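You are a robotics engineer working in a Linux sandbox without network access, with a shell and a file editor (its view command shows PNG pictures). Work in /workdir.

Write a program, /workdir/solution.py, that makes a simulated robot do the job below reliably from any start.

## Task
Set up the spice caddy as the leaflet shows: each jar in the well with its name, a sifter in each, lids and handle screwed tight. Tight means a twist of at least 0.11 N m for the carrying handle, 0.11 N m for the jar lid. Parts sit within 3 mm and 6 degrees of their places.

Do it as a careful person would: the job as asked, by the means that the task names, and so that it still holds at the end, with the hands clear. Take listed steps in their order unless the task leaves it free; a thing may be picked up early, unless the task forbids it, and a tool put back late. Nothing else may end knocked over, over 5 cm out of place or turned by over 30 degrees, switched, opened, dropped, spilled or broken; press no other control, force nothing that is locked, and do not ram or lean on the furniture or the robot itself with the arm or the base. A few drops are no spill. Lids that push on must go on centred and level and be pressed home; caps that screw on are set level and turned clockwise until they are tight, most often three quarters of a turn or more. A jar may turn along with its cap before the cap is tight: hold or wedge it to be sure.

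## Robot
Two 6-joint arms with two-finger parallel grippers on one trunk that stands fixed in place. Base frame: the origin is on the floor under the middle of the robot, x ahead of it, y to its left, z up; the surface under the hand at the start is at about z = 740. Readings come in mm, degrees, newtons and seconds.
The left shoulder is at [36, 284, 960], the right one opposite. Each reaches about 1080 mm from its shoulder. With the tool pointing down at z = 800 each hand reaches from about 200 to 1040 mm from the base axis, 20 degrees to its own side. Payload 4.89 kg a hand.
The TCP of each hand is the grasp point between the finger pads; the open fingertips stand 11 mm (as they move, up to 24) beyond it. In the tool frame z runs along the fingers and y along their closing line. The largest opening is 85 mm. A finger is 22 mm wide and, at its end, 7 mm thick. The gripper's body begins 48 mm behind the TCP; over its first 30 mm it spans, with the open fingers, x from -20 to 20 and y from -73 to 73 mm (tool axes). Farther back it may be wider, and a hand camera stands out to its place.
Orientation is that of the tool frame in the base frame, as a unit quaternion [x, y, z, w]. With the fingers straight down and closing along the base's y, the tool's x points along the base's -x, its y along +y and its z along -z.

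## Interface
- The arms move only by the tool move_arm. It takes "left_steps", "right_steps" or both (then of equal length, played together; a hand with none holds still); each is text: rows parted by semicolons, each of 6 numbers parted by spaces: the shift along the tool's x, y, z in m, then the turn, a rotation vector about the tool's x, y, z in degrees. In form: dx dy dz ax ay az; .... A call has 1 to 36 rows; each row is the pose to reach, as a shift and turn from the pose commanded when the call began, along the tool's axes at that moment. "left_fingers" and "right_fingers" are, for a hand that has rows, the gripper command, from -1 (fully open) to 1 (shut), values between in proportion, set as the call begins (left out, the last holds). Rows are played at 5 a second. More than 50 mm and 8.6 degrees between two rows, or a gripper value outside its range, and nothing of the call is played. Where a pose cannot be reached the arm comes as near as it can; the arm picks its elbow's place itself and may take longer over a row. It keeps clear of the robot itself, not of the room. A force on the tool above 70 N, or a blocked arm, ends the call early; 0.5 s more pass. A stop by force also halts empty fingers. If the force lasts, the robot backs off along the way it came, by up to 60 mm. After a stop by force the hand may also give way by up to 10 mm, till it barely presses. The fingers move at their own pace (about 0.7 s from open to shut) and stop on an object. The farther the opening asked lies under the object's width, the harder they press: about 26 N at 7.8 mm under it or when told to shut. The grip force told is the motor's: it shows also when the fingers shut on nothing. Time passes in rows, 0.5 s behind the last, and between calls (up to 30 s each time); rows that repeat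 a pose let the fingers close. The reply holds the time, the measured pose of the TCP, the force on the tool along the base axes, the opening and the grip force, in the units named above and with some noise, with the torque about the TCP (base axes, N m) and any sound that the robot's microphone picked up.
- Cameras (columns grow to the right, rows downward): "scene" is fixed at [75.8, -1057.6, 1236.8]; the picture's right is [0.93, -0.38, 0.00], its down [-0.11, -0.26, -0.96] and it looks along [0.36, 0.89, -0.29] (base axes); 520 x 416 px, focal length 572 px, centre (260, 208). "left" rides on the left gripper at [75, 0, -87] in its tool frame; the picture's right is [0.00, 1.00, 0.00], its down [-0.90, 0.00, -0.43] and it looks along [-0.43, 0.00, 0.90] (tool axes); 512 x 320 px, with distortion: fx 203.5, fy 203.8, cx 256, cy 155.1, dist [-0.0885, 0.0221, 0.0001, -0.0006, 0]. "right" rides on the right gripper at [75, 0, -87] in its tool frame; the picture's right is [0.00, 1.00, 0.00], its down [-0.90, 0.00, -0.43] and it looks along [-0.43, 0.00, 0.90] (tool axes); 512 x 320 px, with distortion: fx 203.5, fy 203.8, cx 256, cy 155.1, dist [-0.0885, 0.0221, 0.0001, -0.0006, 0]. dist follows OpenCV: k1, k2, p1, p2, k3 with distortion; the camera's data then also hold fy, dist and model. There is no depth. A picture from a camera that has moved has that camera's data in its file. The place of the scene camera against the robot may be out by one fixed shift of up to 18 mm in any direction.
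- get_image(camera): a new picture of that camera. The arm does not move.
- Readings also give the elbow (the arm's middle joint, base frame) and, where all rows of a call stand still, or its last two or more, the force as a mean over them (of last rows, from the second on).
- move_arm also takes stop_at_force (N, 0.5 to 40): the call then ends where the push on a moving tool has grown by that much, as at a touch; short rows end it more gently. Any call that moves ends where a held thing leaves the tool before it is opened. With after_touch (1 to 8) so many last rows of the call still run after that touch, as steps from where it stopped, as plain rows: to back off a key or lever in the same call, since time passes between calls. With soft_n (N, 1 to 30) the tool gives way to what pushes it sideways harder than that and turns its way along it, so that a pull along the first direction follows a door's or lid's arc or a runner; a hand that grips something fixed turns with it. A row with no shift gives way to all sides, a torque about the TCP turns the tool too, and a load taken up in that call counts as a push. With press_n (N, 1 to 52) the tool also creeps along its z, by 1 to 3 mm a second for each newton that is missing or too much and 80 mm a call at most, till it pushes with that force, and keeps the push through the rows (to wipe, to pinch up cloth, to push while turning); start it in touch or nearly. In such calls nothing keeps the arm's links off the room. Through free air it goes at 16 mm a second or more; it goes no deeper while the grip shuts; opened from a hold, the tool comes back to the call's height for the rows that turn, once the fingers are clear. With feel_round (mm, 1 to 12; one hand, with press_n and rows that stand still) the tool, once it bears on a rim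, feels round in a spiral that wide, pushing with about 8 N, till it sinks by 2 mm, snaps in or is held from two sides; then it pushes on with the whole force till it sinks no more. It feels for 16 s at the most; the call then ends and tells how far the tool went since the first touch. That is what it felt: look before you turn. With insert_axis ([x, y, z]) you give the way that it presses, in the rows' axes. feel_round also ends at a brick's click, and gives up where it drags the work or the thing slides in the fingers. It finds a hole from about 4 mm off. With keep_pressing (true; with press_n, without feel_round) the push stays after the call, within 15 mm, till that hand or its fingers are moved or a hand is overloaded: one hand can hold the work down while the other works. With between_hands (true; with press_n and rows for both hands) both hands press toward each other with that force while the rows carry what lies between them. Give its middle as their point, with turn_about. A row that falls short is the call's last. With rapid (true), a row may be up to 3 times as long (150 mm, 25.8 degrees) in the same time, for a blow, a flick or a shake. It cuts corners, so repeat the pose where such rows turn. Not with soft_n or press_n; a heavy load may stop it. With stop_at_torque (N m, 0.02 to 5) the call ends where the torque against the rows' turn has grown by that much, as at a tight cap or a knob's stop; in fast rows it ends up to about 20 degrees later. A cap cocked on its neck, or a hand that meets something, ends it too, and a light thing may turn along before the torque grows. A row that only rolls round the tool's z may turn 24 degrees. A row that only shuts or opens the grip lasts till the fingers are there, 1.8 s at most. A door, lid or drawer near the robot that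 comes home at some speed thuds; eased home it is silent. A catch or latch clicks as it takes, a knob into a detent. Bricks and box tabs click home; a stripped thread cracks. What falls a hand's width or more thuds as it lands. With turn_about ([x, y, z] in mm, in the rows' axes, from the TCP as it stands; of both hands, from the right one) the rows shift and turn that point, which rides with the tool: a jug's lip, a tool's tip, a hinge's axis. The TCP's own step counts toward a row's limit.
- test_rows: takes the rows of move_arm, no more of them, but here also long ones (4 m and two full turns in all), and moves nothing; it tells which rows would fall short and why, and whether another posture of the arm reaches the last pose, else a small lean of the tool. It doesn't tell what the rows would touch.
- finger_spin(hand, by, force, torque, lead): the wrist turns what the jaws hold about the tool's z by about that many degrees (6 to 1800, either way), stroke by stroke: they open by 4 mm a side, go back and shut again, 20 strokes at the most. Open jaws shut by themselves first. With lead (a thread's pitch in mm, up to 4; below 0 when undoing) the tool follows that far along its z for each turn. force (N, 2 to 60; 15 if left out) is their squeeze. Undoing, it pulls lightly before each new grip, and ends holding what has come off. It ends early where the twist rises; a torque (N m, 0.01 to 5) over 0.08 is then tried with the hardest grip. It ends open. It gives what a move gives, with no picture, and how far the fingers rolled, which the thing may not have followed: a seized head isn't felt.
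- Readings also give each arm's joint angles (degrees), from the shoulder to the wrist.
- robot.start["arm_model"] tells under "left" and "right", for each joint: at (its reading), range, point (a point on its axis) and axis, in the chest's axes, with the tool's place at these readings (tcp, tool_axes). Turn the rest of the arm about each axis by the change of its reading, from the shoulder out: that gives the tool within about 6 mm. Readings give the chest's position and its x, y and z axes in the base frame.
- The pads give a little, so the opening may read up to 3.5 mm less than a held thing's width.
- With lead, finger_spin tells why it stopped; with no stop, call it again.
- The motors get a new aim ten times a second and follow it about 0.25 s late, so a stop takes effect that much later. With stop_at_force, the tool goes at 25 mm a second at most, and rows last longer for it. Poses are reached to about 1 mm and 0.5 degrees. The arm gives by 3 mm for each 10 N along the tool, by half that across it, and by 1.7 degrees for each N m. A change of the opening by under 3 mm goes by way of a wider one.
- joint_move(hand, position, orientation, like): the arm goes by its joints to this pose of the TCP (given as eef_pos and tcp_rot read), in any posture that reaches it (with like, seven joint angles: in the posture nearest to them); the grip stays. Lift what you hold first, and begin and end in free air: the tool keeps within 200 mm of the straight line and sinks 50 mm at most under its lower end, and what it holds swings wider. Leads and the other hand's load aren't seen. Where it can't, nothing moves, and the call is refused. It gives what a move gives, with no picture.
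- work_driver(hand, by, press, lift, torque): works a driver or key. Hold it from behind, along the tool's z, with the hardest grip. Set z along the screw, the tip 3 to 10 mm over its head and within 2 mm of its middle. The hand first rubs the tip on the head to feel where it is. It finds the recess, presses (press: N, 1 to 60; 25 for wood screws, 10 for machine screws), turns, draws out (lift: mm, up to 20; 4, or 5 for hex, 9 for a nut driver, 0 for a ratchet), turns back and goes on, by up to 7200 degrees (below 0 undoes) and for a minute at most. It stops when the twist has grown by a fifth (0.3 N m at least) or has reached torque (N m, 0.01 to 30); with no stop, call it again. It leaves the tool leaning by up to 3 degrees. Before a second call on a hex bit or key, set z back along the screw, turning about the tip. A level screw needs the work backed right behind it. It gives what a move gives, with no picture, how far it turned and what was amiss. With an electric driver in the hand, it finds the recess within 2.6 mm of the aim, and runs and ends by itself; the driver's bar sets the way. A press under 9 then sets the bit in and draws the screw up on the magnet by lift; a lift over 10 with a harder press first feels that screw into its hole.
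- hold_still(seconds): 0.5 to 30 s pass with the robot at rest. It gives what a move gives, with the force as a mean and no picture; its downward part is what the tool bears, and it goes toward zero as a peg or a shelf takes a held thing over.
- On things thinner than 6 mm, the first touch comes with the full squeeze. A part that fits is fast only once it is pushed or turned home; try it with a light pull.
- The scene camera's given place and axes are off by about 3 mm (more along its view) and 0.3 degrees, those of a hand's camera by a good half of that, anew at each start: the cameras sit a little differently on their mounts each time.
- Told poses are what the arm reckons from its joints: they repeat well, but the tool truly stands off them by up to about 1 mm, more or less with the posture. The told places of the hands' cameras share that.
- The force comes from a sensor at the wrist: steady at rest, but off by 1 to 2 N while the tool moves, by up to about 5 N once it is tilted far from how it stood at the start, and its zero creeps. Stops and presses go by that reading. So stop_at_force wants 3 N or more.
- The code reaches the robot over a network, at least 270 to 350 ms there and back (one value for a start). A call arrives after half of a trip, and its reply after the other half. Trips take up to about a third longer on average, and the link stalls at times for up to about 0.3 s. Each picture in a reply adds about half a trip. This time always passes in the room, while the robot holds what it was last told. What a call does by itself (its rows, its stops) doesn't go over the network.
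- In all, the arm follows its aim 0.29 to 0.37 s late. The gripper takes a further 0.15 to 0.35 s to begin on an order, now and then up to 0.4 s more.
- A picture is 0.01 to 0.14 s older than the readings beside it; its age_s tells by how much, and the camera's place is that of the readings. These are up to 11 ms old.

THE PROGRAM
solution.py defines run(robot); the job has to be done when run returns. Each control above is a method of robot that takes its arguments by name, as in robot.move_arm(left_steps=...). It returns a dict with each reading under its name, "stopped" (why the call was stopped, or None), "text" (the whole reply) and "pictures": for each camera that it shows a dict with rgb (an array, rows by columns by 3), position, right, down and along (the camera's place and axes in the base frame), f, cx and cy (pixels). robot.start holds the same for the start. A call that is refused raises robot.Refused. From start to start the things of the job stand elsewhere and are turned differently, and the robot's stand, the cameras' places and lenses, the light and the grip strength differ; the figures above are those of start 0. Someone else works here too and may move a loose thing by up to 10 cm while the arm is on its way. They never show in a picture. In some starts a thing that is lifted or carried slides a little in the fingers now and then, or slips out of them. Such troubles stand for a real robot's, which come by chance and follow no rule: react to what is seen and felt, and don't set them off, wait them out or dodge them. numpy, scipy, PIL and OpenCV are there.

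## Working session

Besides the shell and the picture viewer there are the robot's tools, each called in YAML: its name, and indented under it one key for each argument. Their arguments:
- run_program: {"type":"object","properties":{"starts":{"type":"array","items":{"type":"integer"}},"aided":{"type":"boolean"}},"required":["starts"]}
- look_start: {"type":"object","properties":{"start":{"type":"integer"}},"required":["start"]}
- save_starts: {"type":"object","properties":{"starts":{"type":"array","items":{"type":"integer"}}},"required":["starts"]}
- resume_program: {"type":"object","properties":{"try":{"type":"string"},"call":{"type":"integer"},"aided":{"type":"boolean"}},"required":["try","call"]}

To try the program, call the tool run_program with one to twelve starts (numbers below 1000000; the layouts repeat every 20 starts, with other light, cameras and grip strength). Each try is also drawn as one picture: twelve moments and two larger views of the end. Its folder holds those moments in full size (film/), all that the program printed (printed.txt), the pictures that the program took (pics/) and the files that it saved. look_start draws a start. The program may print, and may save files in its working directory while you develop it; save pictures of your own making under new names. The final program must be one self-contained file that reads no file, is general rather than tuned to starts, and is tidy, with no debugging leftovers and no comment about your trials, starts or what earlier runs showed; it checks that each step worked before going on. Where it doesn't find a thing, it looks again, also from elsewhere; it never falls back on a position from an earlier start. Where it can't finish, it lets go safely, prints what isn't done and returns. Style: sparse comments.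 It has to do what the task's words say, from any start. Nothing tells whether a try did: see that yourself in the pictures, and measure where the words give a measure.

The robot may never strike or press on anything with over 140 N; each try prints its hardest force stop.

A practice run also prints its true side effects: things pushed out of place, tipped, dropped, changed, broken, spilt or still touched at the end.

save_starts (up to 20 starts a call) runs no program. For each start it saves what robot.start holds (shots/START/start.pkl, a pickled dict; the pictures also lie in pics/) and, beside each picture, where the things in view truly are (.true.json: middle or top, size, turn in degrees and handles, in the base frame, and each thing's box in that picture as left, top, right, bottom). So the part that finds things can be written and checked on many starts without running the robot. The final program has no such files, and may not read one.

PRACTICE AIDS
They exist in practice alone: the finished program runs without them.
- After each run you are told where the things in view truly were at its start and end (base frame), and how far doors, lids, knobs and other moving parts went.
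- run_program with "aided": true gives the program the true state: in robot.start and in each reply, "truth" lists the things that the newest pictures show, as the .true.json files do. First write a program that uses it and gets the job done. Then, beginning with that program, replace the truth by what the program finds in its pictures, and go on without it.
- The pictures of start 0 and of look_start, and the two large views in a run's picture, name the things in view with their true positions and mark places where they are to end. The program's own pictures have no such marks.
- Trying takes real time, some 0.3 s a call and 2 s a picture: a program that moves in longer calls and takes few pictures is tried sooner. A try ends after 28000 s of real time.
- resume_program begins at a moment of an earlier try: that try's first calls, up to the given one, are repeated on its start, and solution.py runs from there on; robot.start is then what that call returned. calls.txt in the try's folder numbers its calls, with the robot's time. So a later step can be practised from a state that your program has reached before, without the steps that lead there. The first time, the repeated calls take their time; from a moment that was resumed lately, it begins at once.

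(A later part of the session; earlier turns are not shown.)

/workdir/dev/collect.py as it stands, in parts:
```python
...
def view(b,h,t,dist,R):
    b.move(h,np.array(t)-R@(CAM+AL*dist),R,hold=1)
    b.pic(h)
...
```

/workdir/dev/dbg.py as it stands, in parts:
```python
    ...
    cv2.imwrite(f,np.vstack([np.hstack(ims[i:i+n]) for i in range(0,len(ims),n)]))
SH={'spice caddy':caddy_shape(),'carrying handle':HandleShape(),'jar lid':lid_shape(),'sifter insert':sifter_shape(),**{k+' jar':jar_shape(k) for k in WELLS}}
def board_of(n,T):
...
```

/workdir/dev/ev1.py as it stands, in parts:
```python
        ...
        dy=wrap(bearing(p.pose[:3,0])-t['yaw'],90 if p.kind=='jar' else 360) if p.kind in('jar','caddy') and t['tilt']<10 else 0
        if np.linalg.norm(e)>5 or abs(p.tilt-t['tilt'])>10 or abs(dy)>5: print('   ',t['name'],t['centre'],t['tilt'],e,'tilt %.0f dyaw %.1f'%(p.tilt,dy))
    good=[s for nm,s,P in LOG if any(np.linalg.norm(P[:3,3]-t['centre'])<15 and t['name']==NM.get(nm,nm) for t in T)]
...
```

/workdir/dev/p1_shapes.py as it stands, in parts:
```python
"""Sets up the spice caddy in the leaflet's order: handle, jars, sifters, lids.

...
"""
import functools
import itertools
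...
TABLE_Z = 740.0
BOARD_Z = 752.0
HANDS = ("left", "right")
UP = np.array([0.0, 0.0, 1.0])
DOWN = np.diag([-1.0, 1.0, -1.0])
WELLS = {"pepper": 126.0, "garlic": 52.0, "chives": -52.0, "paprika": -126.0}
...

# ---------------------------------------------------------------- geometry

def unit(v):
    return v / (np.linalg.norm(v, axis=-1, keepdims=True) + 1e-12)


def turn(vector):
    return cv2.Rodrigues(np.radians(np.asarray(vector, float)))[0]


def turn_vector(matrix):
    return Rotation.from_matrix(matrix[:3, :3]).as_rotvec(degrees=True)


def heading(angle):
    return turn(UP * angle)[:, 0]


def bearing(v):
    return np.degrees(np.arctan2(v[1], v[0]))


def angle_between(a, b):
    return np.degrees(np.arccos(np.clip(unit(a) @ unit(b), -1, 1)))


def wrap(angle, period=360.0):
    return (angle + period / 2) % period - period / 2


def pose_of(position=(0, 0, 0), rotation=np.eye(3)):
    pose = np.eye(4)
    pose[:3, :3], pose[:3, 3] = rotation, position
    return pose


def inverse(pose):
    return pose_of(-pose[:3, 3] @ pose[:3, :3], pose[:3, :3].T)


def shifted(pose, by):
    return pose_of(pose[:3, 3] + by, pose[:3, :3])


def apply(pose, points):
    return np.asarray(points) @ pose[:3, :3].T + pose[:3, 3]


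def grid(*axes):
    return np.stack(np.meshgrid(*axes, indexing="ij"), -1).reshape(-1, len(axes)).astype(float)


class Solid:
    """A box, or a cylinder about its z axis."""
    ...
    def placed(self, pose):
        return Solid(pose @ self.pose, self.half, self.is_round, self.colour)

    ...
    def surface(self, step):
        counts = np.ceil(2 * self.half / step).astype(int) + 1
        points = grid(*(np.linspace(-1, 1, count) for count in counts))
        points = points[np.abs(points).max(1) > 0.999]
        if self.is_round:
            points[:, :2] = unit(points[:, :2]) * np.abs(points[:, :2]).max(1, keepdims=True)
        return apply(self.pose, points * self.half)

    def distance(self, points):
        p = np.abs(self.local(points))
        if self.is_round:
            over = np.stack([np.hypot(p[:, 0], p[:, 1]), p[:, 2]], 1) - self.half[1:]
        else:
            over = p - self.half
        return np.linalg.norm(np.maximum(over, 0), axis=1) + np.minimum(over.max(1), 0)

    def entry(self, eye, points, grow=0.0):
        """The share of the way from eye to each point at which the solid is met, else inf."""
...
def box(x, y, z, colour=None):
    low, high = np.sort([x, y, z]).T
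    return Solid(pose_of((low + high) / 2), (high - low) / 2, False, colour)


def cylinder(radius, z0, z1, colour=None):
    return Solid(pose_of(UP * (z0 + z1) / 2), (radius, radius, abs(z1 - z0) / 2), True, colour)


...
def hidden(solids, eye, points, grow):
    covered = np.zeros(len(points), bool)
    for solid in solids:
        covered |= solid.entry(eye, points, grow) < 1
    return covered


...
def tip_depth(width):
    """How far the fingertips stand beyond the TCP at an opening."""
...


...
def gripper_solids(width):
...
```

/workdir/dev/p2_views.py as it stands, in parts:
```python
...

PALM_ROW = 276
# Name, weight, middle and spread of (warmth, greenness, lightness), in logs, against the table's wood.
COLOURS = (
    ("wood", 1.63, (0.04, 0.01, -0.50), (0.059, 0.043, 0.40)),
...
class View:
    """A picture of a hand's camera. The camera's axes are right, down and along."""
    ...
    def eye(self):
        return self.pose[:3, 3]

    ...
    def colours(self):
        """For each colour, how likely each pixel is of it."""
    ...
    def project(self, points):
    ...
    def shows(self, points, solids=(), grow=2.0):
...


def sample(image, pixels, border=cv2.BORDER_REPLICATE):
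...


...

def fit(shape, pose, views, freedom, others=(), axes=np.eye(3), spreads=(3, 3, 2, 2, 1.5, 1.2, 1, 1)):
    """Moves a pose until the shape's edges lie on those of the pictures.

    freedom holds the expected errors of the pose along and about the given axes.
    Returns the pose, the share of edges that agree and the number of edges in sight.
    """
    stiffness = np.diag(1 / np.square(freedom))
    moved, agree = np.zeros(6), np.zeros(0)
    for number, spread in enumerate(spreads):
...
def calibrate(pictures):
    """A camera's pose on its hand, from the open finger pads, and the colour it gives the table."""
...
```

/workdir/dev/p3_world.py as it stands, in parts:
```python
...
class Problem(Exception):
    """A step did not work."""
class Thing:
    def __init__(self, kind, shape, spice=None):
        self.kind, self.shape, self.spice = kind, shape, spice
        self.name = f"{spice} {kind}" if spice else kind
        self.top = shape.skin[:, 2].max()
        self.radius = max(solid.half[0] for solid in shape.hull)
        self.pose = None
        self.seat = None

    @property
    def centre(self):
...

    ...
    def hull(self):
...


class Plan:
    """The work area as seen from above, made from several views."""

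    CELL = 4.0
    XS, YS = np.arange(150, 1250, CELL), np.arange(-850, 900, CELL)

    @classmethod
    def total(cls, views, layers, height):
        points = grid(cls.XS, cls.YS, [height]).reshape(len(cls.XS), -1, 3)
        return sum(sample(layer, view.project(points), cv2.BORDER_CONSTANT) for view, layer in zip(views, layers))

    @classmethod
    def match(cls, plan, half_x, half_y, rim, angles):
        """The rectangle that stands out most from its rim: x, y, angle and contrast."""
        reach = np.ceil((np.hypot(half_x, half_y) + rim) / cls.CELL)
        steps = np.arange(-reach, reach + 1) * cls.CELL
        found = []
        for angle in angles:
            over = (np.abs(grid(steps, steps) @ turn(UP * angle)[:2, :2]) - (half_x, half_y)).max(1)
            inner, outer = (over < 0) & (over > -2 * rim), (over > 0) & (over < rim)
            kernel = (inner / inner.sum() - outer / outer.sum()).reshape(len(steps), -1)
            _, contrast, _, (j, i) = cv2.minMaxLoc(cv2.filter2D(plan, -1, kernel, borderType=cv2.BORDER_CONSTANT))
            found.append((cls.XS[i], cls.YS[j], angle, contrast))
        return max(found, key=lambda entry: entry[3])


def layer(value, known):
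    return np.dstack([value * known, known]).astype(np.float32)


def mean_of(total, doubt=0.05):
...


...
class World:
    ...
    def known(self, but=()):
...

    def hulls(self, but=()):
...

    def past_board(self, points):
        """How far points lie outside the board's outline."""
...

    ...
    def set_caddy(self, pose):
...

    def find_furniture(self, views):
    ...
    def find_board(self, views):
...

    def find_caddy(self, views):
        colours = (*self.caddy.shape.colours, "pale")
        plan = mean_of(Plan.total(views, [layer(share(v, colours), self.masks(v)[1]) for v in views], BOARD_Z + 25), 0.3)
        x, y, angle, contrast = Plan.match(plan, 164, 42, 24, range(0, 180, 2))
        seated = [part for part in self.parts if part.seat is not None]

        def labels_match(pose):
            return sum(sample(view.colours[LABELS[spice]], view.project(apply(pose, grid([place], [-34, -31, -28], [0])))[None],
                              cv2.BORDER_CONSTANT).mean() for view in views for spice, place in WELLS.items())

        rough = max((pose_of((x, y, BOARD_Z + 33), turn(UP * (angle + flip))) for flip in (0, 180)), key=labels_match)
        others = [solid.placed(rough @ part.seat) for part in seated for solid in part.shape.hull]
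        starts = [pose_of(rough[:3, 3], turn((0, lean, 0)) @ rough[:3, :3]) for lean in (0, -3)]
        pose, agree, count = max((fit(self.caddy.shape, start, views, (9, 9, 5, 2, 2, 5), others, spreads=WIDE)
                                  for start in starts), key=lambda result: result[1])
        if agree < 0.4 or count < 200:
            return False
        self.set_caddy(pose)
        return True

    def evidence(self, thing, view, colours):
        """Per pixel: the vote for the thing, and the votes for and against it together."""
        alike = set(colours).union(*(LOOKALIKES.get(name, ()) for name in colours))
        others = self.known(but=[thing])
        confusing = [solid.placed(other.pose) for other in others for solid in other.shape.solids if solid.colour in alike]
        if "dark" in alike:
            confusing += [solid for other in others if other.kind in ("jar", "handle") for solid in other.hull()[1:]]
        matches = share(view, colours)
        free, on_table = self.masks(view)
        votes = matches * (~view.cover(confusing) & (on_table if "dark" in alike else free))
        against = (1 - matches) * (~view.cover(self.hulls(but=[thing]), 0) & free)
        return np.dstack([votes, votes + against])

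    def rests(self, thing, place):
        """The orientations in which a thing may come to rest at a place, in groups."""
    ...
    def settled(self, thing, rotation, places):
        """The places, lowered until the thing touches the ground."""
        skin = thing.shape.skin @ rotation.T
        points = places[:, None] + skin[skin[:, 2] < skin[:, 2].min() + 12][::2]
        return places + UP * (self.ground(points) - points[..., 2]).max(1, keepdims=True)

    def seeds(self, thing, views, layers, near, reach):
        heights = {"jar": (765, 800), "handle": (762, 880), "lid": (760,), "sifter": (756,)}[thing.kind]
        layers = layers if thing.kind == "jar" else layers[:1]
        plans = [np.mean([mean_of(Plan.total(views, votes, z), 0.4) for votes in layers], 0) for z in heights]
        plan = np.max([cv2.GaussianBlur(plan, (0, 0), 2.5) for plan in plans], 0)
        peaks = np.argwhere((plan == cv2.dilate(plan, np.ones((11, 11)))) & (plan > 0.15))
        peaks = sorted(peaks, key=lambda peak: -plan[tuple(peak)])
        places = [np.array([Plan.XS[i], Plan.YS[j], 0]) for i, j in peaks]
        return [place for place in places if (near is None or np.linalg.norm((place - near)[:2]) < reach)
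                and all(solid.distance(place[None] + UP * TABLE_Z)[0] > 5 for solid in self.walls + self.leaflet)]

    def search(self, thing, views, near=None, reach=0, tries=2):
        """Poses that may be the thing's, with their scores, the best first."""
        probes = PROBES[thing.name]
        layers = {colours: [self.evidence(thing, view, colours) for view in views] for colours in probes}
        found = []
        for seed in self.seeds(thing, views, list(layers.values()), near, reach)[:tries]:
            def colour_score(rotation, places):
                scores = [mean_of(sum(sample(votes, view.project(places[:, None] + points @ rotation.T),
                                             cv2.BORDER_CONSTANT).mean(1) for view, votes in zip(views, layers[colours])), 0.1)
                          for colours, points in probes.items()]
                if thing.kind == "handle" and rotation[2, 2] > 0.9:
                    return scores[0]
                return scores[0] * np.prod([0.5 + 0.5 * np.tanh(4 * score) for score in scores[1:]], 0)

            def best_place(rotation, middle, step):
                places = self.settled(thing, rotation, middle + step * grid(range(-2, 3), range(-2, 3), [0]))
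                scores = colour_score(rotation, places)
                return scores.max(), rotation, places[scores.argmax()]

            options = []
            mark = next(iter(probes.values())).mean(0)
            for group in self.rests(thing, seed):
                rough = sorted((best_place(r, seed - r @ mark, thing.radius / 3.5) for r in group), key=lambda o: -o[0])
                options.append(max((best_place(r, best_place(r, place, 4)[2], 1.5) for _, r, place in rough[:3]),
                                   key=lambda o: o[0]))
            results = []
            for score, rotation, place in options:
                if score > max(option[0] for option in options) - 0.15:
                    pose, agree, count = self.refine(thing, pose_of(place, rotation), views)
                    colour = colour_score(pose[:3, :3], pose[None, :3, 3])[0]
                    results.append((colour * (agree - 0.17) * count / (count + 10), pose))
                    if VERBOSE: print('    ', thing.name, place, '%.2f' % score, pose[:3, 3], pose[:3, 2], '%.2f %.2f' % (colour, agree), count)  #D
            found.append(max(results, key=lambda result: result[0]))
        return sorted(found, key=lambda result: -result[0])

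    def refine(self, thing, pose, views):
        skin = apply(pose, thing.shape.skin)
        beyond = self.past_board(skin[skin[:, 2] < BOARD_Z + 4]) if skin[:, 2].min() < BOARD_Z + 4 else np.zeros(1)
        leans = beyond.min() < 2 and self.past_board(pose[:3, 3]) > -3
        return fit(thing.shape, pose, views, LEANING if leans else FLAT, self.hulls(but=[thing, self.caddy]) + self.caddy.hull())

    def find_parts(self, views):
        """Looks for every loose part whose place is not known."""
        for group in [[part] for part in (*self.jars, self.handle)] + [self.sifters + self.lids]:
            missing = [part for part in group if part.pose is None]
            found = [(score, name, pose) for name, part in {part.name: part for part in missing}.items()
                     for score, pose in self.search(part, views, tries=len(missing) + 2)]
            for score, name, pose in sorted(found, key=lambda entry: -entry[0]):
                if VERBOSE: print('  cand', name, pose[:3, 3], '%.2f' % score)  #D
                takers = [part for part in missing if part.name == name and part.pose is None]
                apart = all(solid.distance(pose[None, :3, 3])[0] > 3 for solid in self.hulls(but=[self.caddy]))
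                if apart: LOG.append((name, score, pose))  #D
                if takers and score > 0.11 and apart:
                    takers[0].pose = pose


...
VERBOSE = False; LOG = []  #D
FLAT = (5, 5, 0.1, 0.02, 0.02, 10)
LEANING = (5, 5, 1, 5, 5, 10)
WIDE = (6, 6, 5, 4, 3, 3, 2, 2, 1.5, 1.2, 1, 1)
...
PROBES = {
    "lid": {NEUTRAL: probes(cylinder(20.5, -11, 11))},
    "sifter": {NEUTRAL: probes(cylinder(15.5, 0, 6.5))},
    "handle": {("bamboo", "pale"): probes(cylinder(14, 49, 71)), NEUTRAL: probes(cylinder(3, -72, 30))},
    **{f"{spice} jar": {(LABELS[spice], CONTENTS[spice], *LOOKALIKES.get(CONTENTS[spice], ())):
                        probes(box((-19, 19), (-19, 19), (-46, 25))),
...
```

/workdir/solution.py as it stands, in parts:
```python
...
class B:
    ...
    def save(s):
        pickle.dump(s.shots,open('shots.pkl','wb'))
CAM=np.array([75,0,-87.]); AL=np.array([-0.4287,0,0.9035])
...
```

```bash
cd /workdir/dev; python3 ev1.py 27 v| grep "garlic\|paprika" | cut -c1-140 | head -24;  python3 ev1.py 33 v| grep "cand paprika"; python3 -m cProfile -s tottime ev1.py 21 | head -22 | cut -c1-130
```

```text
     garlic jar [637.   495.93 790.  ] 0.66 [638.42 493.43 789.99] [-0. -0.  1.] 0.64 0.14 856
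     garlic jar [634.   494.43 790.  ] 0.65 [634.5  493.86 790.  ] [ 0. -0.  1.] 0.64 0.12 848
     garlic jar [639.82 511.77 762.  ] 0.70 [637.1  515.29 762.  ] [-0.  1.  0.] 0.68 0.23 852
     garlic jar [637.68 514.27 762.  ] 0.71 [636.75 515.68 762.  ] [-0.08  1.    0.  ] 0.69 0.25 864
     garlic jar [637.41 499.35 762.  ] 0.65 [637.09 503.63 761.99] [-0.03 -1.    0.  ] 0.57 0.28 1013
     garlic jar [641.32 499.87 762.  ] 0.64 [637.16 503.7  761.98] [-0.01 -1.    0.  ] 0.57 0.27 1032
     garlic jar [636.5  490.79 790.  ] 0.67 [638.01 489.98 790.  ] [0. 0. 1.] 0.63 0.17 863
     garlic jar [635.5  489.79 790.  ] 0.68 [637.82 489.72 790.  ] [-0.  0.  1.] 0.65 0.15 857
     garlic jar [639.82 511.41 762.  ] 0.69 [637.24 515.25 762.  ] [0. 1. 0.] 0.68 0.23 851
     garlic jar [637.68 515.41 762.  ] 0.71 [636.68 515.96 762.  ] [-0.09  1.    0.  ] 0.69 0.25 864
     garlic jar [637.41 499.7  762.  ] 0.65 [637.09 503.63 761.99] [-0.03 -1.    0.  ] 0.57 0.28 1013
     garlic jar [640.04 499.23 762.  ] 0.64 [637.11 503.69 761.98] [-0.01 -1.    0.  ] 0.56 0.28 1031
     garlic jar [1058.93 -107.57  790.  ] 0.19 [1061.24 -113.67  790.  ] [-0. -0.  1.] 0.17 0.19 294
     garlic jar [1064.71 -116.07  790.  ] 0.19 [1061.3  -113.25  790.  ] [-0. -0.  1.] 0.16 0.20 285
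     garlic jar [1071.82 -101.73  762.  ] 0.21 [1071.67 -103.61  762.  ] [ 0.12  0.99 -0.  ] 0.19 0.17 448
     garlic jar [1064.12  -92.92  762.  ] 0.20 [1066.28  -91.87  762.  ] [-0.46  0.89 -0.  ] 0.18 0.12 433
     garlic jar [1068.18 -122.41  762.  ] 0.21 [1081.36 -130.22  762.01] [-0.21 -0.98  0.  ] 0.16 0.18 462
     garlic jar [1071.31 -112.65  762.  ] 0.20 [1073.76 -109.58  762.  ] [ 0.47 -0.88 -0.  ] 0.16 0.10 414
  cand garlic jar [637.09 503.63 761.99] 0.06
  cand garlic jar [637.09 503.63 761.99] 0.06
  cand garlic jar [1061.3  -113.25  790.  ] 0.00
     paprika jar [ 900.29 -230.21  790.  ] 0.69 [ 899.1  -231.84  789.99] [-0. -0.  1.] 0.67 0.20 986
     paprika jar [ 905.79 -226.93  790.  ] 0.66 [ 903.84 -226.78  790.  ] [-0. -0.  1.] 0.65 0.15 1017
     paprika jar [ 925.94 -217.84  762.  ] 0.62 [ 924.27 -220.74  761.99] [ 0.96  0.29 -0.  ] 0.63 0.31 1042
  cand paprika jar [ 811.23 -172.32  790.09] 0.35
  cand paprika jar [521.07 132.61 773.97] 0.12
  cand paprika jar [521.02 132.63 773.97] 0.12
21 t 5.1 22.6 leaf [-9.01 -1.  ] True
    min good 0.16 bad []
         4246830 function calls (4231920 primitive calls) in 28.367 seconds

   Ordered by: internal time

   ncalls  tottime  percall  cumtime  percall filename:lineno(function)
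    42304    5.331    0.000    6.901    0.000 p2_views.py:92(project)
   181319    3.897    0.000    3.897    0.000 {method 'reduce' of 'numpy.ufunc' objects}
    44816    2.272    0.000    2.272    0.000 {remap}
      192    1.693    0.009    1.693    0.009 {filter2D}
    42201    1.522    0.000    3.437    0.000 p1_shapes.py:103(entry)
     3988    1.074    0.000    7.051    0.002 p2_views.py:118(edge_profiles)
    31904    0.850    0.000    2.315    0.000 p2_views.py:126(<genexpr>)
       94    0.685    0.007   15.319    0.163 p2_views.py:148(fit)
    44352    0.590    0.000    0.673    0.000 shape_base.py:380(stack)
    23220    0.533    0.000    4.675    0.000 p3_world.py:210(<genexpr>)
    85481    0.513    0.000    0.513    0.000 p1_shapes.py:84(local)
     3988    0.491    0.000    7.709    0.002 p2_views.py:136(match_edges)
    88618    0.445    0.000    0.445    0.000 _methods.py:98(_clip)
      224    0.442    0.002    1.071    0.005 p2_views.py:74(cover)
    37232    0.361    0.000    1.526    0.000 _linalg.py:2623(norm)
```

```bash
cd /workdir/dev; python3 - <<'E'
s=open('p3_world.py').read()
a=s.index("    def search(");b=s.index("    def find_parts")
s=s[:a]+'''    def search(self, thing, views, near=None, reach=0, tries=2):
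        """Poses that may be the thing's, with their scores, the best first."""
        votes = {view: [self.evidence(thing, view, colours) for colours in PROBES[thing.name]] for view in views}
        found = []
        for seed in self.seeds(thing, votes, near, reach)[:tries]:
            spot = seed + UP * (BOARD_Z + 20)
            closest = sorted(views, key=lambda v: np.linalg.norm(v.eye - spot) + 300 * (not v.shows(spot[None])[0]))
            found.append(self.examine(thing, seed, {view: votes[view] for view in closest[:5]}))
        return sorted(found, key=lambda result: -result[0])

    def examine(self, thing, seed, votes):
        """The score and pose of the best way for a thing to rest near a place."""
        probes = list(PROBES[thing.name].values())

        def colour_scores(rotation, places):
            shown = probes[:1] if thing.kind == "handle" and rotation[2, 2] > 0.9 else probes
            return np.array([mean_of(sum(sample(layers[i], view.project(places[:, None] + points @ rotation.T),
                                                cv2.BORDER_CONSTANT).mean(1) for view, layers in votes.items()), 0.1)
                             for i, points in enumerate(shown)])

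        def best_place(rotation, middle, step):
            places = self.settled(thing, rotation, middle + step * grid(range(-2, 3), range(-2, 3), [0]))
            scores = colour_scores(rotation, places).mean(0)
            return scores.max(), rotation, places[scores.argmax()]

        options, results = [], []
        for group in self.rests(thing, seed):
            rough = sorted((best_place(r, seed - r @ probes[0].mean(0), thing.radius / 3.5) for r in group), key=first)
            options.append(max((best_place(r, best_place(r, place, 4)[2], 1.5) for _, r, place in rough[-3:]), key=first))
        for score, rotation, place in sorted(options, key=first)[-3:]:
            if score > max(map(first, options)) - 0.15:
                pose, agree, count = self.refine(thing, pose_of(place, rotation), list(votes))
                main, *partial = colour_scores(pose[:3, :3], pose[None, :3, 3])[:, 0]
                colour = main * np.prod([0.3 + 0.7 * np.tanh(6 * part) for part in partial])
                results.append((colour * (agree - 0.17) * count / (count + 10), pose))
                if VERBOSE: print('    ', thing.name, place, '%.2f' % score, pose[:3, 3], pose[:3, 2], '%.2f %.2f' % (colour, agree), count)  #D
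        return max(results, key=first)

    def refine(self, thing, pose, views):
        skin = apply(pose, thing.shape.skin)
        low = skin[skin[:, 2] < max(skin[:, 2].min(), BOARD_Z) + 4]
        leans = self.past_board(low).min() < 2 and self.past_board(pose[:3, 3]) > -3
        return fit(thing.shape, pose, views, LEANING if leans else FLAT, self.hulls(but=[thing]),
                   spreads=(4, 3, 3, 2, 1.5, 1.2, 1, 1))

'''+s[b:]
s=s.replace('''    def seeds(self, thing, views, layers, near, reach):''','''    def seeds(self, thing, votes, near, reach):''')
s=s.replace('''        layers = layers if thing.kind == "jar" else layers[:1]
        plans = [np.mean([mean_of(Plan.total(views, votes, z), 0.4) for votes in layers], 0) for z in heights]''','''        sets = list(zip(*votes.values()))[:2 if thing.kind == "jar" else 1]
        plans = [np.mean([mean_of(Plan.total(votes, layers, z), 0.4) for layers in sets], 0) for z in heights]''')
s=s.replace('''def layer(''','''def first(entry):
    return entry[0]


def layer(''')
open('p3_world.py','w').write(s)
E
(python3 ev1.py 21 22 23 24 25 26 27 > /tmp/o1.txt &  python3 ev1.py 28 29 30 31 32 33 36 39 > /tmp/o2.txt; wait); cat /tmp/o1.txt /tmp/o2.txt
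```

```text
21 t 5.1 16.1 leaf [-9.01 -1.  ] True
    min good 0.25 bad [('lid', 0.06)]
22 t 4.6 13.6 leaf [-3.01  1.09] True
    min good 0.17 bad [('handle', 0.08), ('lid', 0.05)]
23 t 4.2 11.0 leaf [-6.01  4.  ] True
    min good 0.26 bad [('chives jar', 0.06), ('lid', 0.05)]
24 t 4.8 11.3 leaf [-6.01 -9.17] True
    min good 0.19 bad []
25 t 3.6 10.5 leaf [-9.    1.26] True
    min good 0.17 bad []
26 t 3.0 7.0 leaf [-7.01 -0.09] True
    min good 0.18 bad []
27 t 3.4 8.6 leaf [-8.01  3.  ] True
   MISSING paprika jar [922.0, -220.0, 762.0]
    min good 0.21 bad []
28 t 7.9 16.2 leaf [-3.01  5.17] True
    chives jar [764.0, -231.0, 802.0] 0 [ 2.12 -0.21 -0.01] tilt 0 dyaw -6.0
    min good 0.16 bad [('lid', 0.06)]
29 t 5.8 12.8 leaf [-7.01 -0.17] True
    min good 0.18 bad []
30 t 5.4 13.3 leaf [-4.01  2.83] True
    min good 0.17 bad [('paprika jar', 0.05), ('lid', 0.05)]
31 t 4.4 11.8 leaf [-5.01 -2.  ] True
    sifter insert [551.0, 325.0, 759.0] 0 [3.26 0.03 1.22] tilt 18 dyaw 0.0
    min good 0.12 bad []
32 t 3.7 7.8 leaf [-4.    0.26] True
    min good 0.16 bad []
33 t 2.4 6.9 leaf [-6.    0.74] True
    min good 0.24 bad [('paprika jar', 0.12), ('paprika jar', 0.12)]
36 t 2.9 8.1 leaf [-6.01  1.83] True
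    chives jar [546.0, -412.0, 790.0] 0 [-0.83  5.89 10.  ] tilt 2 dyaw 2.4
    min good 0.15 bad []
39 t 2.8 7.5 leaf [-5.01  0.09] True
    min good 0.19 bad []
```

```bash
cd /workdir/dev; python3 - <<'E'
s=open('p3_world.py').read()
s=s.replace('''        skin = thing.shape.skin @ rotation.T
        points =''','''        skin = thing.shape.skin @ rotation.T
        if not 0.5 < abs(rotation[2, 2]) < 0.99:
            return places + UP * (self.ground(places) - skin[:, 2].min() - places[:, 2])[:, None]
        points =''')
s=s.replace('''class Plan:''','''class Assembly:
    """The caddy with the parts that sit in it, as one shape."""

    def __init__(self, caddy, parts):
        self.members = [(caddy.shape, np.eye(4))] + [(part.shape, part.seat) for part in parts if part.seat is not None]

    def outline(self, eye):
        found = []
        for shape, seat in self.members:
            edges = shape.outline(apply(inverse(seat), eye))
            edges = (edges.reshape(-1, 3) @ seat[:3, :3].T).reshape(edges.shape) + np.r_[seat[:3, 3], np.zeros(6)]
            others = [solid.placed(place) for other, place in self.members if other is not shape for solid in other.hull]
            found.append(edges[~hidden(others, eye, edges[:, :3], 0.7)])
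        return np.vstack(found)


class Plan:''')
a=s.index("        seated = [part for part");b=s.index("        def labels_match")
s=s[:a]+"\n"+s[b:]
a=s.index("        others = [solid.placed(rough");b=s.index("    def evidence")
s=s[:a]+'''        starts = [pose_of(rough[:3, 3], turn((0, lean, 0)) @ rough[:3, :3]) for lean in (0, -3)]
        pose, agree, count = max((fit(Assembly(self.caddy, self.parts), start, views, (9, 9, 5, 2, 2, 5), spreads=WIDE)
                                  for start in starts), key=second)
        note('find_caddy', pose[:3, 3], '%.2f' % agree, count)  #D
        if agree < 0.35 or count < 200:
            return False
        self.set_caddy(pose)
        return True

    def track_caddy(self, view):
        """Fits the caddy anew near its known place; it may have slid or rocked."""
        shape = Assembly(self.caddy, self.parts)
        loose = [solid for part in self.known(but=[self.caddy]) if part.seat is None for solid in part.hull()]
        pose, agree, count = max((fit(shape, self.caddy.pose, [view], freedom, loose, spreads=spreads) for freedom, spreads
                                  in (((2, 2, 1, 0.1, 0.1, 1), NARROW), ((5, 5, 3, 1, 1, 3), WIDE))), key=second)
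        note('track_caddy', pose[:3, 3] - self.caddy.centre, turn_vector(pose[:3, :3] @ self.caddy.pose[:3, :3].T), '%.2f' % agree, count)  #D
        if agree < 0.36 or count < 60:
            return False
        self.set_caddy(pose)
        return True

'''+s[b:]
s=s.replace('''def layer(''','''def second(entry):
    return entry[1]


def layer(''')
s=s.replace('''    def find_parts(''','''    def track(self, thing, views):
        """Fits a loose thing anew at its known place, or finds it nearby. Tells whether it is known now."""
        votes = {view: [self.evidence(thing, view, colours) for colours in PROBES[thing.name]] for view in views}
        score, pose = self.judge(thing, thing.pose, votes)
        note('track', thing.name, pose[:3, 3] - thing.centre, '%.2f' % score)  #D
        if score < SURE:
            score, pose = max([(score, pose)] + self.search(thing, views, thing.centre, 160, 3), key=first)
            note('  search', thing.name, pose[:3, 3] - thing.centre, '%.2f' % score)  #D
        thing.pose = pose if score > LIKELY else None
        return thing.pose is not None

    def forget_moved(self, view):
        """Forgets the places of loose things where the view shows bare wood instead."""
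        for thing in self.known(but=[self.caddy]):
            points = apply(thing.pose, next(iter(PROBES[thing.name].values())))
            if thing.seat is None and view.shows(points).all() and np.linalg.norm(thing.centre - view.eye) < 450:
                if np.percentile(sample(view.colours["wood"], view.project((points + points.mean(0)) / 2)[None]), 20) > 200:
                    if self.refine(thing, thing.pose, [view])[1] < 0.3:
                        note('forget', thing.name, thing.centre)  #D
                        thing.pose = None

    def find_parts(''')
a=s.index("    def examine(");b=s.index("    def refine(")
s=s[:a]+'''    @staticmethod
    def colour_scores(thing, rotation, places, votes):
        probes = list(PROBES[thing.name].values())[:1 if thing.kind == "handle" and rotation[2, 2] > 0.9 else 2]
        return np.array([mean_of(sum(sample(layers[i], view.project(places[:, None] + points @ rotation.T),
                                            cv2.BORDER_CONSTANT).mean(1) for view, layers in votes.items()), 0.1)
                         for i, points in enumerate(probes)])

    def judge(self, thing, pose, votes):
        """Refines a pose and scores it by its colours and edges."""
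        pose, agree, count = self.refine(thing, pose, list(votes))
        main, *partial = self.colour_scores(thing, pose[:3, :3], pose[None, :3, 3], votes)[:, 0]
        colour = main * np.prod([0.3 + 0.7 * np.tanh(6 * part) for part in partial])
        if VERBOSE: print('    ', thing.name, pose[:3, 3], pose[:3, 2], '%.2f %.2f' % (colour, agree), count)  #D
        return colour * (agree - 0.17) * count / (count + 10), pose

    def examine(self, thing, seed, votes):
        """The score and pose of the best way for a thing to rest near a place."""
        def best_place(rotation, middle, step):
            places = self.settled(thing, rotation, middle + step * grid(range(-2, 3), range(-2, 3), [0]))
            scores = self.colour_scores(thing, rotation, places, votes).mean(0)
            return scores.max(), rotation, places[scores.argmax()]

        options, mark = [], next(iter(PROBES[thing.name].values())).mean(0)
        for group in self.rests(thing, seed):
            rough = sorted((best_place(r, seed - r @ mark, thing.radius / 3.5) for r in group), key=first)
            options.append(max((best_place(r, best_place(r, place, 4)[2], 1.5) for _, r, place in rough[-3:]), key=first))
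        options = sorted(options, key=first)[-3:]
        return max((self.judge(thing, pose_of(place, rotation), votes) for score, rotation, place in options
                    if score > options[-1][0] - 0.15), key=first)

'''+s[b:]
s=s.replace("score > 0.11 and apart","score > LIKELY and apart")
s=s.replace("FLAT = (","LIKELY, SURE = 0.1, 0.2\nFLAT = (")
open('p3_world.py','w').write(s)
s=open('p2_views.py').read()
s=s.replace("spreads=(3, 3, 2, 2, 1.5, 1.2, 1, 1)):","spreads=NARROW):").replace("PALM_ROW = 276\n","PALM_ROW = 276\nNARROW = (3, 3, 2, 2, 1.5, 1.2, 1, 1)\n")
open('p2_views.py','w').write(s)
s=open('p1_shapes.py').read()
s=s.replace('''

# ---------------------------------------------------------------- geometry''','''DEBUG = {'clock': 0, 'shots': [], 'truth': None, 'on': False}  #D
np.set_printoptions(suppress=True, precision=1, linewidth=200, floatmode='fixed')  #D
def note(*a):  #D
    if DEBUG['on']: print('%5.0f' % DEBUG['clock'], *a, file=open('log.txt', 'a'))  #D


# ---------------------------------------------------------------- geometry''')
open('p1_shapes.py','w').write(s)
E
cat > p4_arm.py <<'E'
from p3_world import *  #D


# ---------------------------------------------------------------- arms

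ROLL_LIMIT = 168.0


@functools.lru_cache(None)
def gripper_skin(width):
    solids = gripper_solids(width) + [box((40, 100), (-23, 23), (-118, -80))]
    return np.vstack([solid.surface(7 if solid.pose[2, 3] > -25 else 14) for solid in solids])


def gap_to(solids, points, radii=0.0):
    """The least distance of points, or of balls about them, from the solids."""
    middle = points.mean(0)
    size = (np.linalg.norm(points - middle, axis=1) + radii).max()
    near = [solid for solid in solids if solid.distance(middle[None])[0] < size + 60]
    return min([(solid.distance(points) - radii).min() for solid in near] + [60.0])


class Hand:
    def __init__(self, robot, name):
        self.robot, self.name, self.side = robot, name, 1 if name == "left" else -1
        self.reply = robot.start
        self.base = np.add(robot.start["chest position"], robot.start["arm_model"][name]["point"][0])
        self.offset = np.zeros(3)
        self.pose = self.measured()
        self.camera = ()
        self.held, self.grip = None, None

    def reading(self, name):
        return np.asarray(self.reply[f"{self.name}_{name}"], float)

    @property
    def width(self):
        return float(np.clip(self.reading("grip_width"), 0, 85))

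    def measured(self):
        return pose_of(self.reading("eef_pos") + self.offset, Rotation.from_quat(self.reading("tcp_rot")).as_matrix())

    def wrist(self, position, pointing):
        """The wrist's middle, the normal of the arm's plane and the axis of the last joint but one."""
        middle = position - 242 * pointing
        out = middle - self.base
        normal = heading(90 + bearing(out) + self.side * np.degrees(np.arcsin(134 / max(np.hypot(*out[:2]), 135))))
        return middle, normal, unit(np.cross(pointing, normal))

    def roll_of(self, pose):
        """The last joint's angle, counterclockwise as seen from behind the tool."""
        axis = self.wrist(pose[:3, 3], pose[:3, 2])[2]
        return np.degrees(np.arctan2(-pose[:3, 1] @ axis, -pose[:3, 0] @ axis))

    def posed(self, position, pointing, roll):
        x = -turn(-pointing * roll) @ self.wrist(position, pointing)[2]
        return pose_of(position, np.stack([x, np.cross(pointing, x), pointing], 1))

    def stretch(self, pose):
        middle, normal, axis = self.wrist(pose[:3, 3], pose[:3, 2])
        return middle - 100 * axis + 134 * self.side * normal - self.base

    def reaches(self, pose):
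        stretch, normal = self.stretch(pose), self.wrist(pose[:3, 3], pose[:3, 2])[1]
        return (240 < np.linalg.norm(stretch) < 805 and stretch @ np.cross(normal, UP) > 150
                and abs(self.roll_of(pose)) <= ROLL_LIMIT and abs(pose[:3, 2] @ normal) < 0.88)

    def links(self, pose):
        """Balls that hold the wrist and the forearm: middles and radii."""
        middle, _, axis = self.wrist(pose[:3, 3], pose[:3, 2])
        stretch = self.stretch(pose)
        along = min((425 ** 2 - 392 ** 2 + stretch @ stretch) / (2 * np.linalg.norm(stretch)), 425)
        upward = unit(UP - unit(stretch) * unit(stretch)[2])
        elbow = self.base + unit(stretch) * along + upward * np.sqrt(425 ** 2 - along ** 2)
        joints = [middle + 60 * pose[:3, 2], middle, middle - 100 * axis, self.base + stretch, elbow]
        between = np.vstack([np.linspace(a, b, count)[:-1] for a, b, count in zip(joints, joints[1:], (2, 4, 4, 10))])
        return np.vstack([between, joints[1:]]), np.r_[np.full(len(between), 46.0), 66, 66, 66, 80]

    def skin(self, pose, width):
        return apply(pose, gripper_skin(round(width)))

    def solids(self, pose):
        balls = [Solid(pose_of(middle), (radius,) * 3, True) for middle, radius in zip(*self.links(pose))]
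        parts = gripper_solids(round(self.width)) + [box((40, 100), (-23, 23), (-118, -80))]
        return balls + [solid.placed(pose) for solid in parts]

    def call(self, rows, opening=None, **options):
        """Plays rows of shifts and turns. Tells whether they were stopped."""
        options[f"{self.name}_steps"] = self.text(rows)
        if opening is not None:
            options[f"{self.name}_fingers"] = float(np.clip(1 - opening / 42.5, -1, 1))
        self.reply = self.robot.move_arm(**options)
        DEBUG['clock'] = self.reply['clock']  #D
        extra = [l for l in self.reply['text'].split('\n') if not l.startswith(('clock', 'chest', 'left_', 'right_')) and 'joints allow' not in l]  #D
        if extra or len(options) > 1: note('   ', self.name, [k for k in options if 'steps' not in k], self.reading('eef_pos'), 'F', self.reading('wrist_force'), 'Tz %.3f' % self.reading('wrist_torque')[2], 'w', self.width, self.reading('grasp_force'), extra)  #D
        return bool(self.reply["stopped"]) or "out of reach" in self.reply["text"]

    @staticmethod
    def text(rows):
        return "; ".join(" ".join(f"{value:.6f}" for value in np.r_[row[:3] / 1000, row[3:]]) for row in rows)

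    def line_to(self, start, goal, step=45.0):
        """Poses along a straight line, with the last joint kept inside its range."""
        ends = [np.r_[pose[:3, 3], pose[:3, 2], self.roll_of(pose)] for pose in (start, goal)]
        for count in itertools.count(max(int(np.ceil(np.linalg.norm(ends[1][:3] - ends[0][:3]) / step)), 1)):
            poses = [self.posed(p[:3], unit(p[3:6]), p[6]) for p in np.linspace(*ends, count + 1)]
            if all(np.trace(a[:3, :3].T @ b[:3, :3]) > 1 + 2 * np.cos(np.radians(8.3)) for a, b in zip(poses, poses[1:])):
                return poses[1:]

    def rows_to(self, poses):
        """Rows for as many of the poses as one call takes."""
        steps = [inverse(self.pose) @ pose for pose in poses[:36]]
        rows = (np.r_[step[:3, 3], turn_vector(step)] for step in steps)
        return list(itertools.takewhile(lambda row: np.linalg.norm(row[3:]) < 165, rows))

    def check_held(self):
        if self.held and self.width < 2 * self.held.radius - 8:
            name, self.held = self.held.name, None
            raise Problem(f"the {name} slipped out of the fingers")

    def move(self, *goals, opening=None, settle=0, step=45.0):
        poses = [pose for a, b in zip((self.pose, *goals), goals) for pose in self.line_to(a, b, step)]
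        poses += poses[-1:] * settle
        while poses:
            rows = self.rows_to(poses)
            stopped = self.call(rows, opening)
            self.pose = self.measured() if stopped else poses[len(rows) - 1]
            poses, opening = poses[len(rows):], None
            self.check_held()
            if stopped:
                raise Problem(f"the {self.name} arm was stopped ({self.reply['stopped'] or 'out of reach'})")

    def feel(self, goal, force=5.0, step=5.0):
        """Goes straight to the goal or until it touches. Returns the way that is left."""
        start = self.pose
        poses = self.line_to(start, goal, max(step, np.linalg.norm(goal[:3, 3] - start[:3, 3]) / 35))
        left = 0.0
        way = unit(goal[:3, 3] - start[:3, 3])
        if self.call(self.rows_to(poses), stop_at_force=force):
            left = max((goal[:3, 3] - self.measured()[:3, 3]) @ way, 0.01)
        self.pose = shifted(goal, -left * way)
        self.check_held()
        return left

    def roll(self, angle, step=23.0, pitch=0.0, **options):
        """Rolls clockwise about the tool's axis. Returns the angle made and whether it was stopped."""
        count = int(np.ceil(abs(angle) / step))
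        rows = np.linspace(0, 1, count + 1)[1:, None] * (0, 0, pitch * angle / 360, 0, 0, angle)
        stopped = self.call(rows, **options)
        if stopped:
            angle = self.roll_of(self.pose) - self.roll_of(self.measured())
        self.pose = self.pose @ pose_of(UP * pitch * angle / 360, turn(UP * angle))
        return angle, stopped

    def set_fingers(self, opening):
        self.call(np.zeros((1, 6)), opening)

    def picture(self):
        reply = self.robot.get_image(camera=self.name)
        DEBUG['truth'] = reply.get('truth')  #D
        DEBUG['shots'].append(dict(reply['pictures'][self.name], hand=self.name, width=self.width, truth=reply.get('truth'), tag='', held=self.held and self.held.name, grip=self.grip))  #D
        note('pic', len(DEBUG['shots']) - 1, self.name)  #D
        return reply["pictures"][self.name]

    def view_of(self, picture):
        view = View(picture, self.width, *self.camera)
        if self.held:
            view.blockers += [solid.placed(view.tool @ self.grip) for solid in self.held.shape.hull]
        return view

    def look(self):
        """Takes a picture at rest, whose camera place also tells the hand's pose."""
        view = self.view_of(self.picture())
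        self.pose, self.offset = view.tool, view.tool[:3, 3] - self.reading("eef_pos")
        return view
E
cat > p5_job.py <<'E'
from p4_arm import *  #D


# ---------------------------------------------------------------- the job

GRIP_DEPTH = {"handle": 28.0, "jar": 31.0, "sifter": 6.0, "lid": 17.0}
# Per kind: the height of its middle over the caddy's top when set down, and the way it goes in.
SET_HEIGHT = {"handle": 79.0, "jar": 25.0, "sifter": 76.0, "lid": 78.0}
WAY_IN = {"handle": 8.0, "jar": 25.0, "sifter": 6.0, "lid": 17.0}
PITCH = {"handle": 1.0, "lid": 3.0}
TIGHT_HEIGHT = {"handle": 75.5, "lid": 74.0}
TIGHTENING_TORQUE = 0.22
SURVEYS = (((480, 310), (640, 310), (800, 310), (800, 100), (640, 100), (480, 100)),
           ((420, 200), (570, 340), (720, 200), (850, 200), (720, 30), (560, 30)))


def backed(pose, distance):
    return shifted(pose, -distance * pose[:3, 2])


class Job:
    def __init__(self, robot):
        self.robot, self.world = robot, World()
        self.hands = [Hand(robot, name) for name in HANDS]
        self.holder = None
        self.tight = []

    def other(self, hand):
        return self.hands[hand is self.hands[0]]

    # ------------------------------------------------------------ getting about

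    def rest_pose(self, hand):
        return pose_of((370, 340 * hand.side, 1170), DOWN)

    def park(self, hand):
        if np.linalg.norm(hand.pose[:3, 3] - self.rest_pose(hand)[:3, 3]) > 20:
            self.travel(hand, self.rest_pose(hand))
            hand.pose = hand.measured()

    def engage(self, hand):
        self.park(self.other(hand))

    def move_both(self, goals):
        lines = [hand.line_to(hand.pose, goal) for hand, goal in zip(self.hands, goals)]
        count = max(map(len, lines)) + 1
        steps = {f"{hand.name}_steps": hand.text(hand.rows_to((poses + poses[-1:] * count)[:count]))
                 for hand, poses in zip(self.hands, lines)}
        reply = self.robot.move_arm(**steps)
        DEBUG['clock'] = reply['clock']  #D
        for hand in self.hands:
            hand.reply = reply
            hand.pose = hand.measured()
        for hand in self.hands:
            hand.check_held()

    def surroundings(self, hand, but=(), other_at=None):
        """What a hand has to keep clear of: things that it may come close to, and things that it should not."""
        world, other = self.world, self.other(hand)
        ground = [box((-2000, 2000), (-2000, 2000), (0, TABLE_Z)), *world.board.hull()]
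        other_at = self.rest_pose(other) if other_at is None else other_at
        return ground, world.hulls(but) + world.leaflet, world.walls[:2] + other.solids(other_at)

    @staticmethod
    def clearance(hand, pose, widths, surroundings, load=np.zeros((0, 3))):
        ground, things, large = surroundings
        skin = np.vstack([hand.skin(pose, width) for width in widths])
        loaded = np.vstack([skin, apply(pose, load)])
        return min(4 * gap_to(ground, skin), gap_to(things, loaded), gap_to(large, loaded[::3]) - 10,
                   gap_to(ground + things + large, *hand.links(pose)))

    def travel(self, hand, goal, opening=None):
        """Goes up, across and down, high enough to pass over every loose thing wherever it may stand."""
        world, start = self.world, hand.pose
        load = apply(hand.grip, hand.held.shape.skin) if hand.held else np.zeros((0, 3))
        widths = [max(hand.width, opening or 0)]
        surroundings = self.surroundings(hand, other_at=self.other(hand).pose)
        needed = min([self.clearance(hand, pose, widths, surroundings, load) - 2 for pose in (start, goal)] + [25])
        height = min(start[2, 3], goal[2, 3])
        if np.linalg.norm((goal - start)[:2, 3]) > 40:
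            tallest = max([2 * part.top for part in world.parts if part.seat is None and part is not hand.held] + [50])
            below = max(-(np.vstack([load, gripper_skin(0)]) @ pose[2, :3]).min() for pose in (start, goal))
            height = max(height, BOARD_Z + tallest + 20 + below)
        for height in np.arange(height, height + 300, 20):
            a, b = (shifted(pose, UP * max(height - pose[2, 3], 0)) for pose in (start, goal))
            if all(self.clearance(hand, pose, widths, surroundings, load) >= needed for pose in hand.line_to(a, b, 30)):
                break
        else:
            raise Problem(f"the {hand.name} hand has no free way")
        stops = [pose for pose, end in ((a, start), (b, goal)) if pose[2, 3] > end[2, 3] + 1]
        hand.move(*stops, goal, opening=opening, settle=2)

    # ------------------------------------------------------------ looking

    def survey(self, route):
        """Looks over the whole table with both cameras."""
        pictures = []
        for number, (x, y) in enumerate(route):
            goals = [pose_of((x, y - 440 * i, 1070), turn((0, 10 * (x < 700), 0)) @ DOWN) for i in (0, 1)]
            if number == 0 and self.world.limits is None:
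                self.move_both([shifted(hand.pose, UP * max(1070 - hand.pose[2, 3], 0)) for hand in self.hands])
            elif number == 0:
                for hand in self.hands:
                    self.park(hand)
            self.move_both(goals)
            pictures.append([hand.picture() for hand in self.hands])
        views = []
        for hand, own in zip(self.hands, zip(*pictures)):
            hand.camera = hand.camera or calibrate(own)
            views += [hand.view_of(picture) for picture in own]
        return views

    def find(self, wanted):
        """Surveys the table until the wanted things are known."""
        world = self.world
        for route in SURVEYS:
            views = self.survey(route)
            if world.limits is None:
                world.find_furniture(views)
            world.find_board(views)
            for part in world.parts:
                if part.seat is None:
                    part.pose = None
            if world.find_caddy(views):
                world.find_parts(views, but=[hand.held for hand in self.hands])
                note('found', [(p.name, p.centre.round().astype(int).tolist(), round(p.tilt)) for p in world.known() if p.seat is None], 'missing', [p.name for p in world.parts if p.pose is None])  #D
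                if any(thing.pose is not None for thing in wanted):
                    return
        raise Problem(f"the {wanted[0].name} was not found")

    def look(self, hand):
        view = hand.look()
        self.world.forget_moved(view)
        return view

    def look_about(self, hand, place):
        """Three views of a place's neighbourhood."""
        views = []
        for dx, dy in ((-60, 0), (20, 70), (20, -70)):
            spot = np.clip(place[:2] + (dx, dy), (400, self.world.limits[0, 1]), (860, self.world.limits[1, 1] - 230))
            self.travel(hand, pose_of((*spot, 1030), DOWN), None if hand.held else 85)
            views.append(hand.look())
        return views

    def compare(self, thing, pose, tag):  #D
        names = {'handle': 'carrying handle', 'lid': 'jar lid', 'sifter': 'sifter insert', 'caddy': 'spice caddy'}  #D
        true = [t for t in DEBUG['truth'] or [] if t['name'] == names.get(thing.name, thing.name)]  #D
        if true:  #D
            c = pose[:3, 3] - pose[:3, 2] * 11.5 * (thing.kind == 'caddy')  #D
            t = min(true, key=lambda t: np.linalg.norm(c - t['centre']))  #D
            note('  TRUE', tag, thing.name, t['centre'], 'err', c - t['centre'], 'tilt %.1f/%d' % (angle_between(pose[:3, 2], UP), t['tilt']), 'yaw %.1f/%d' % (bearing(pose[:3, 0]), t['yaw']))  #D

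    # ------------------------------------------------------------ picking up

    @staticmethod
    def grips(part):
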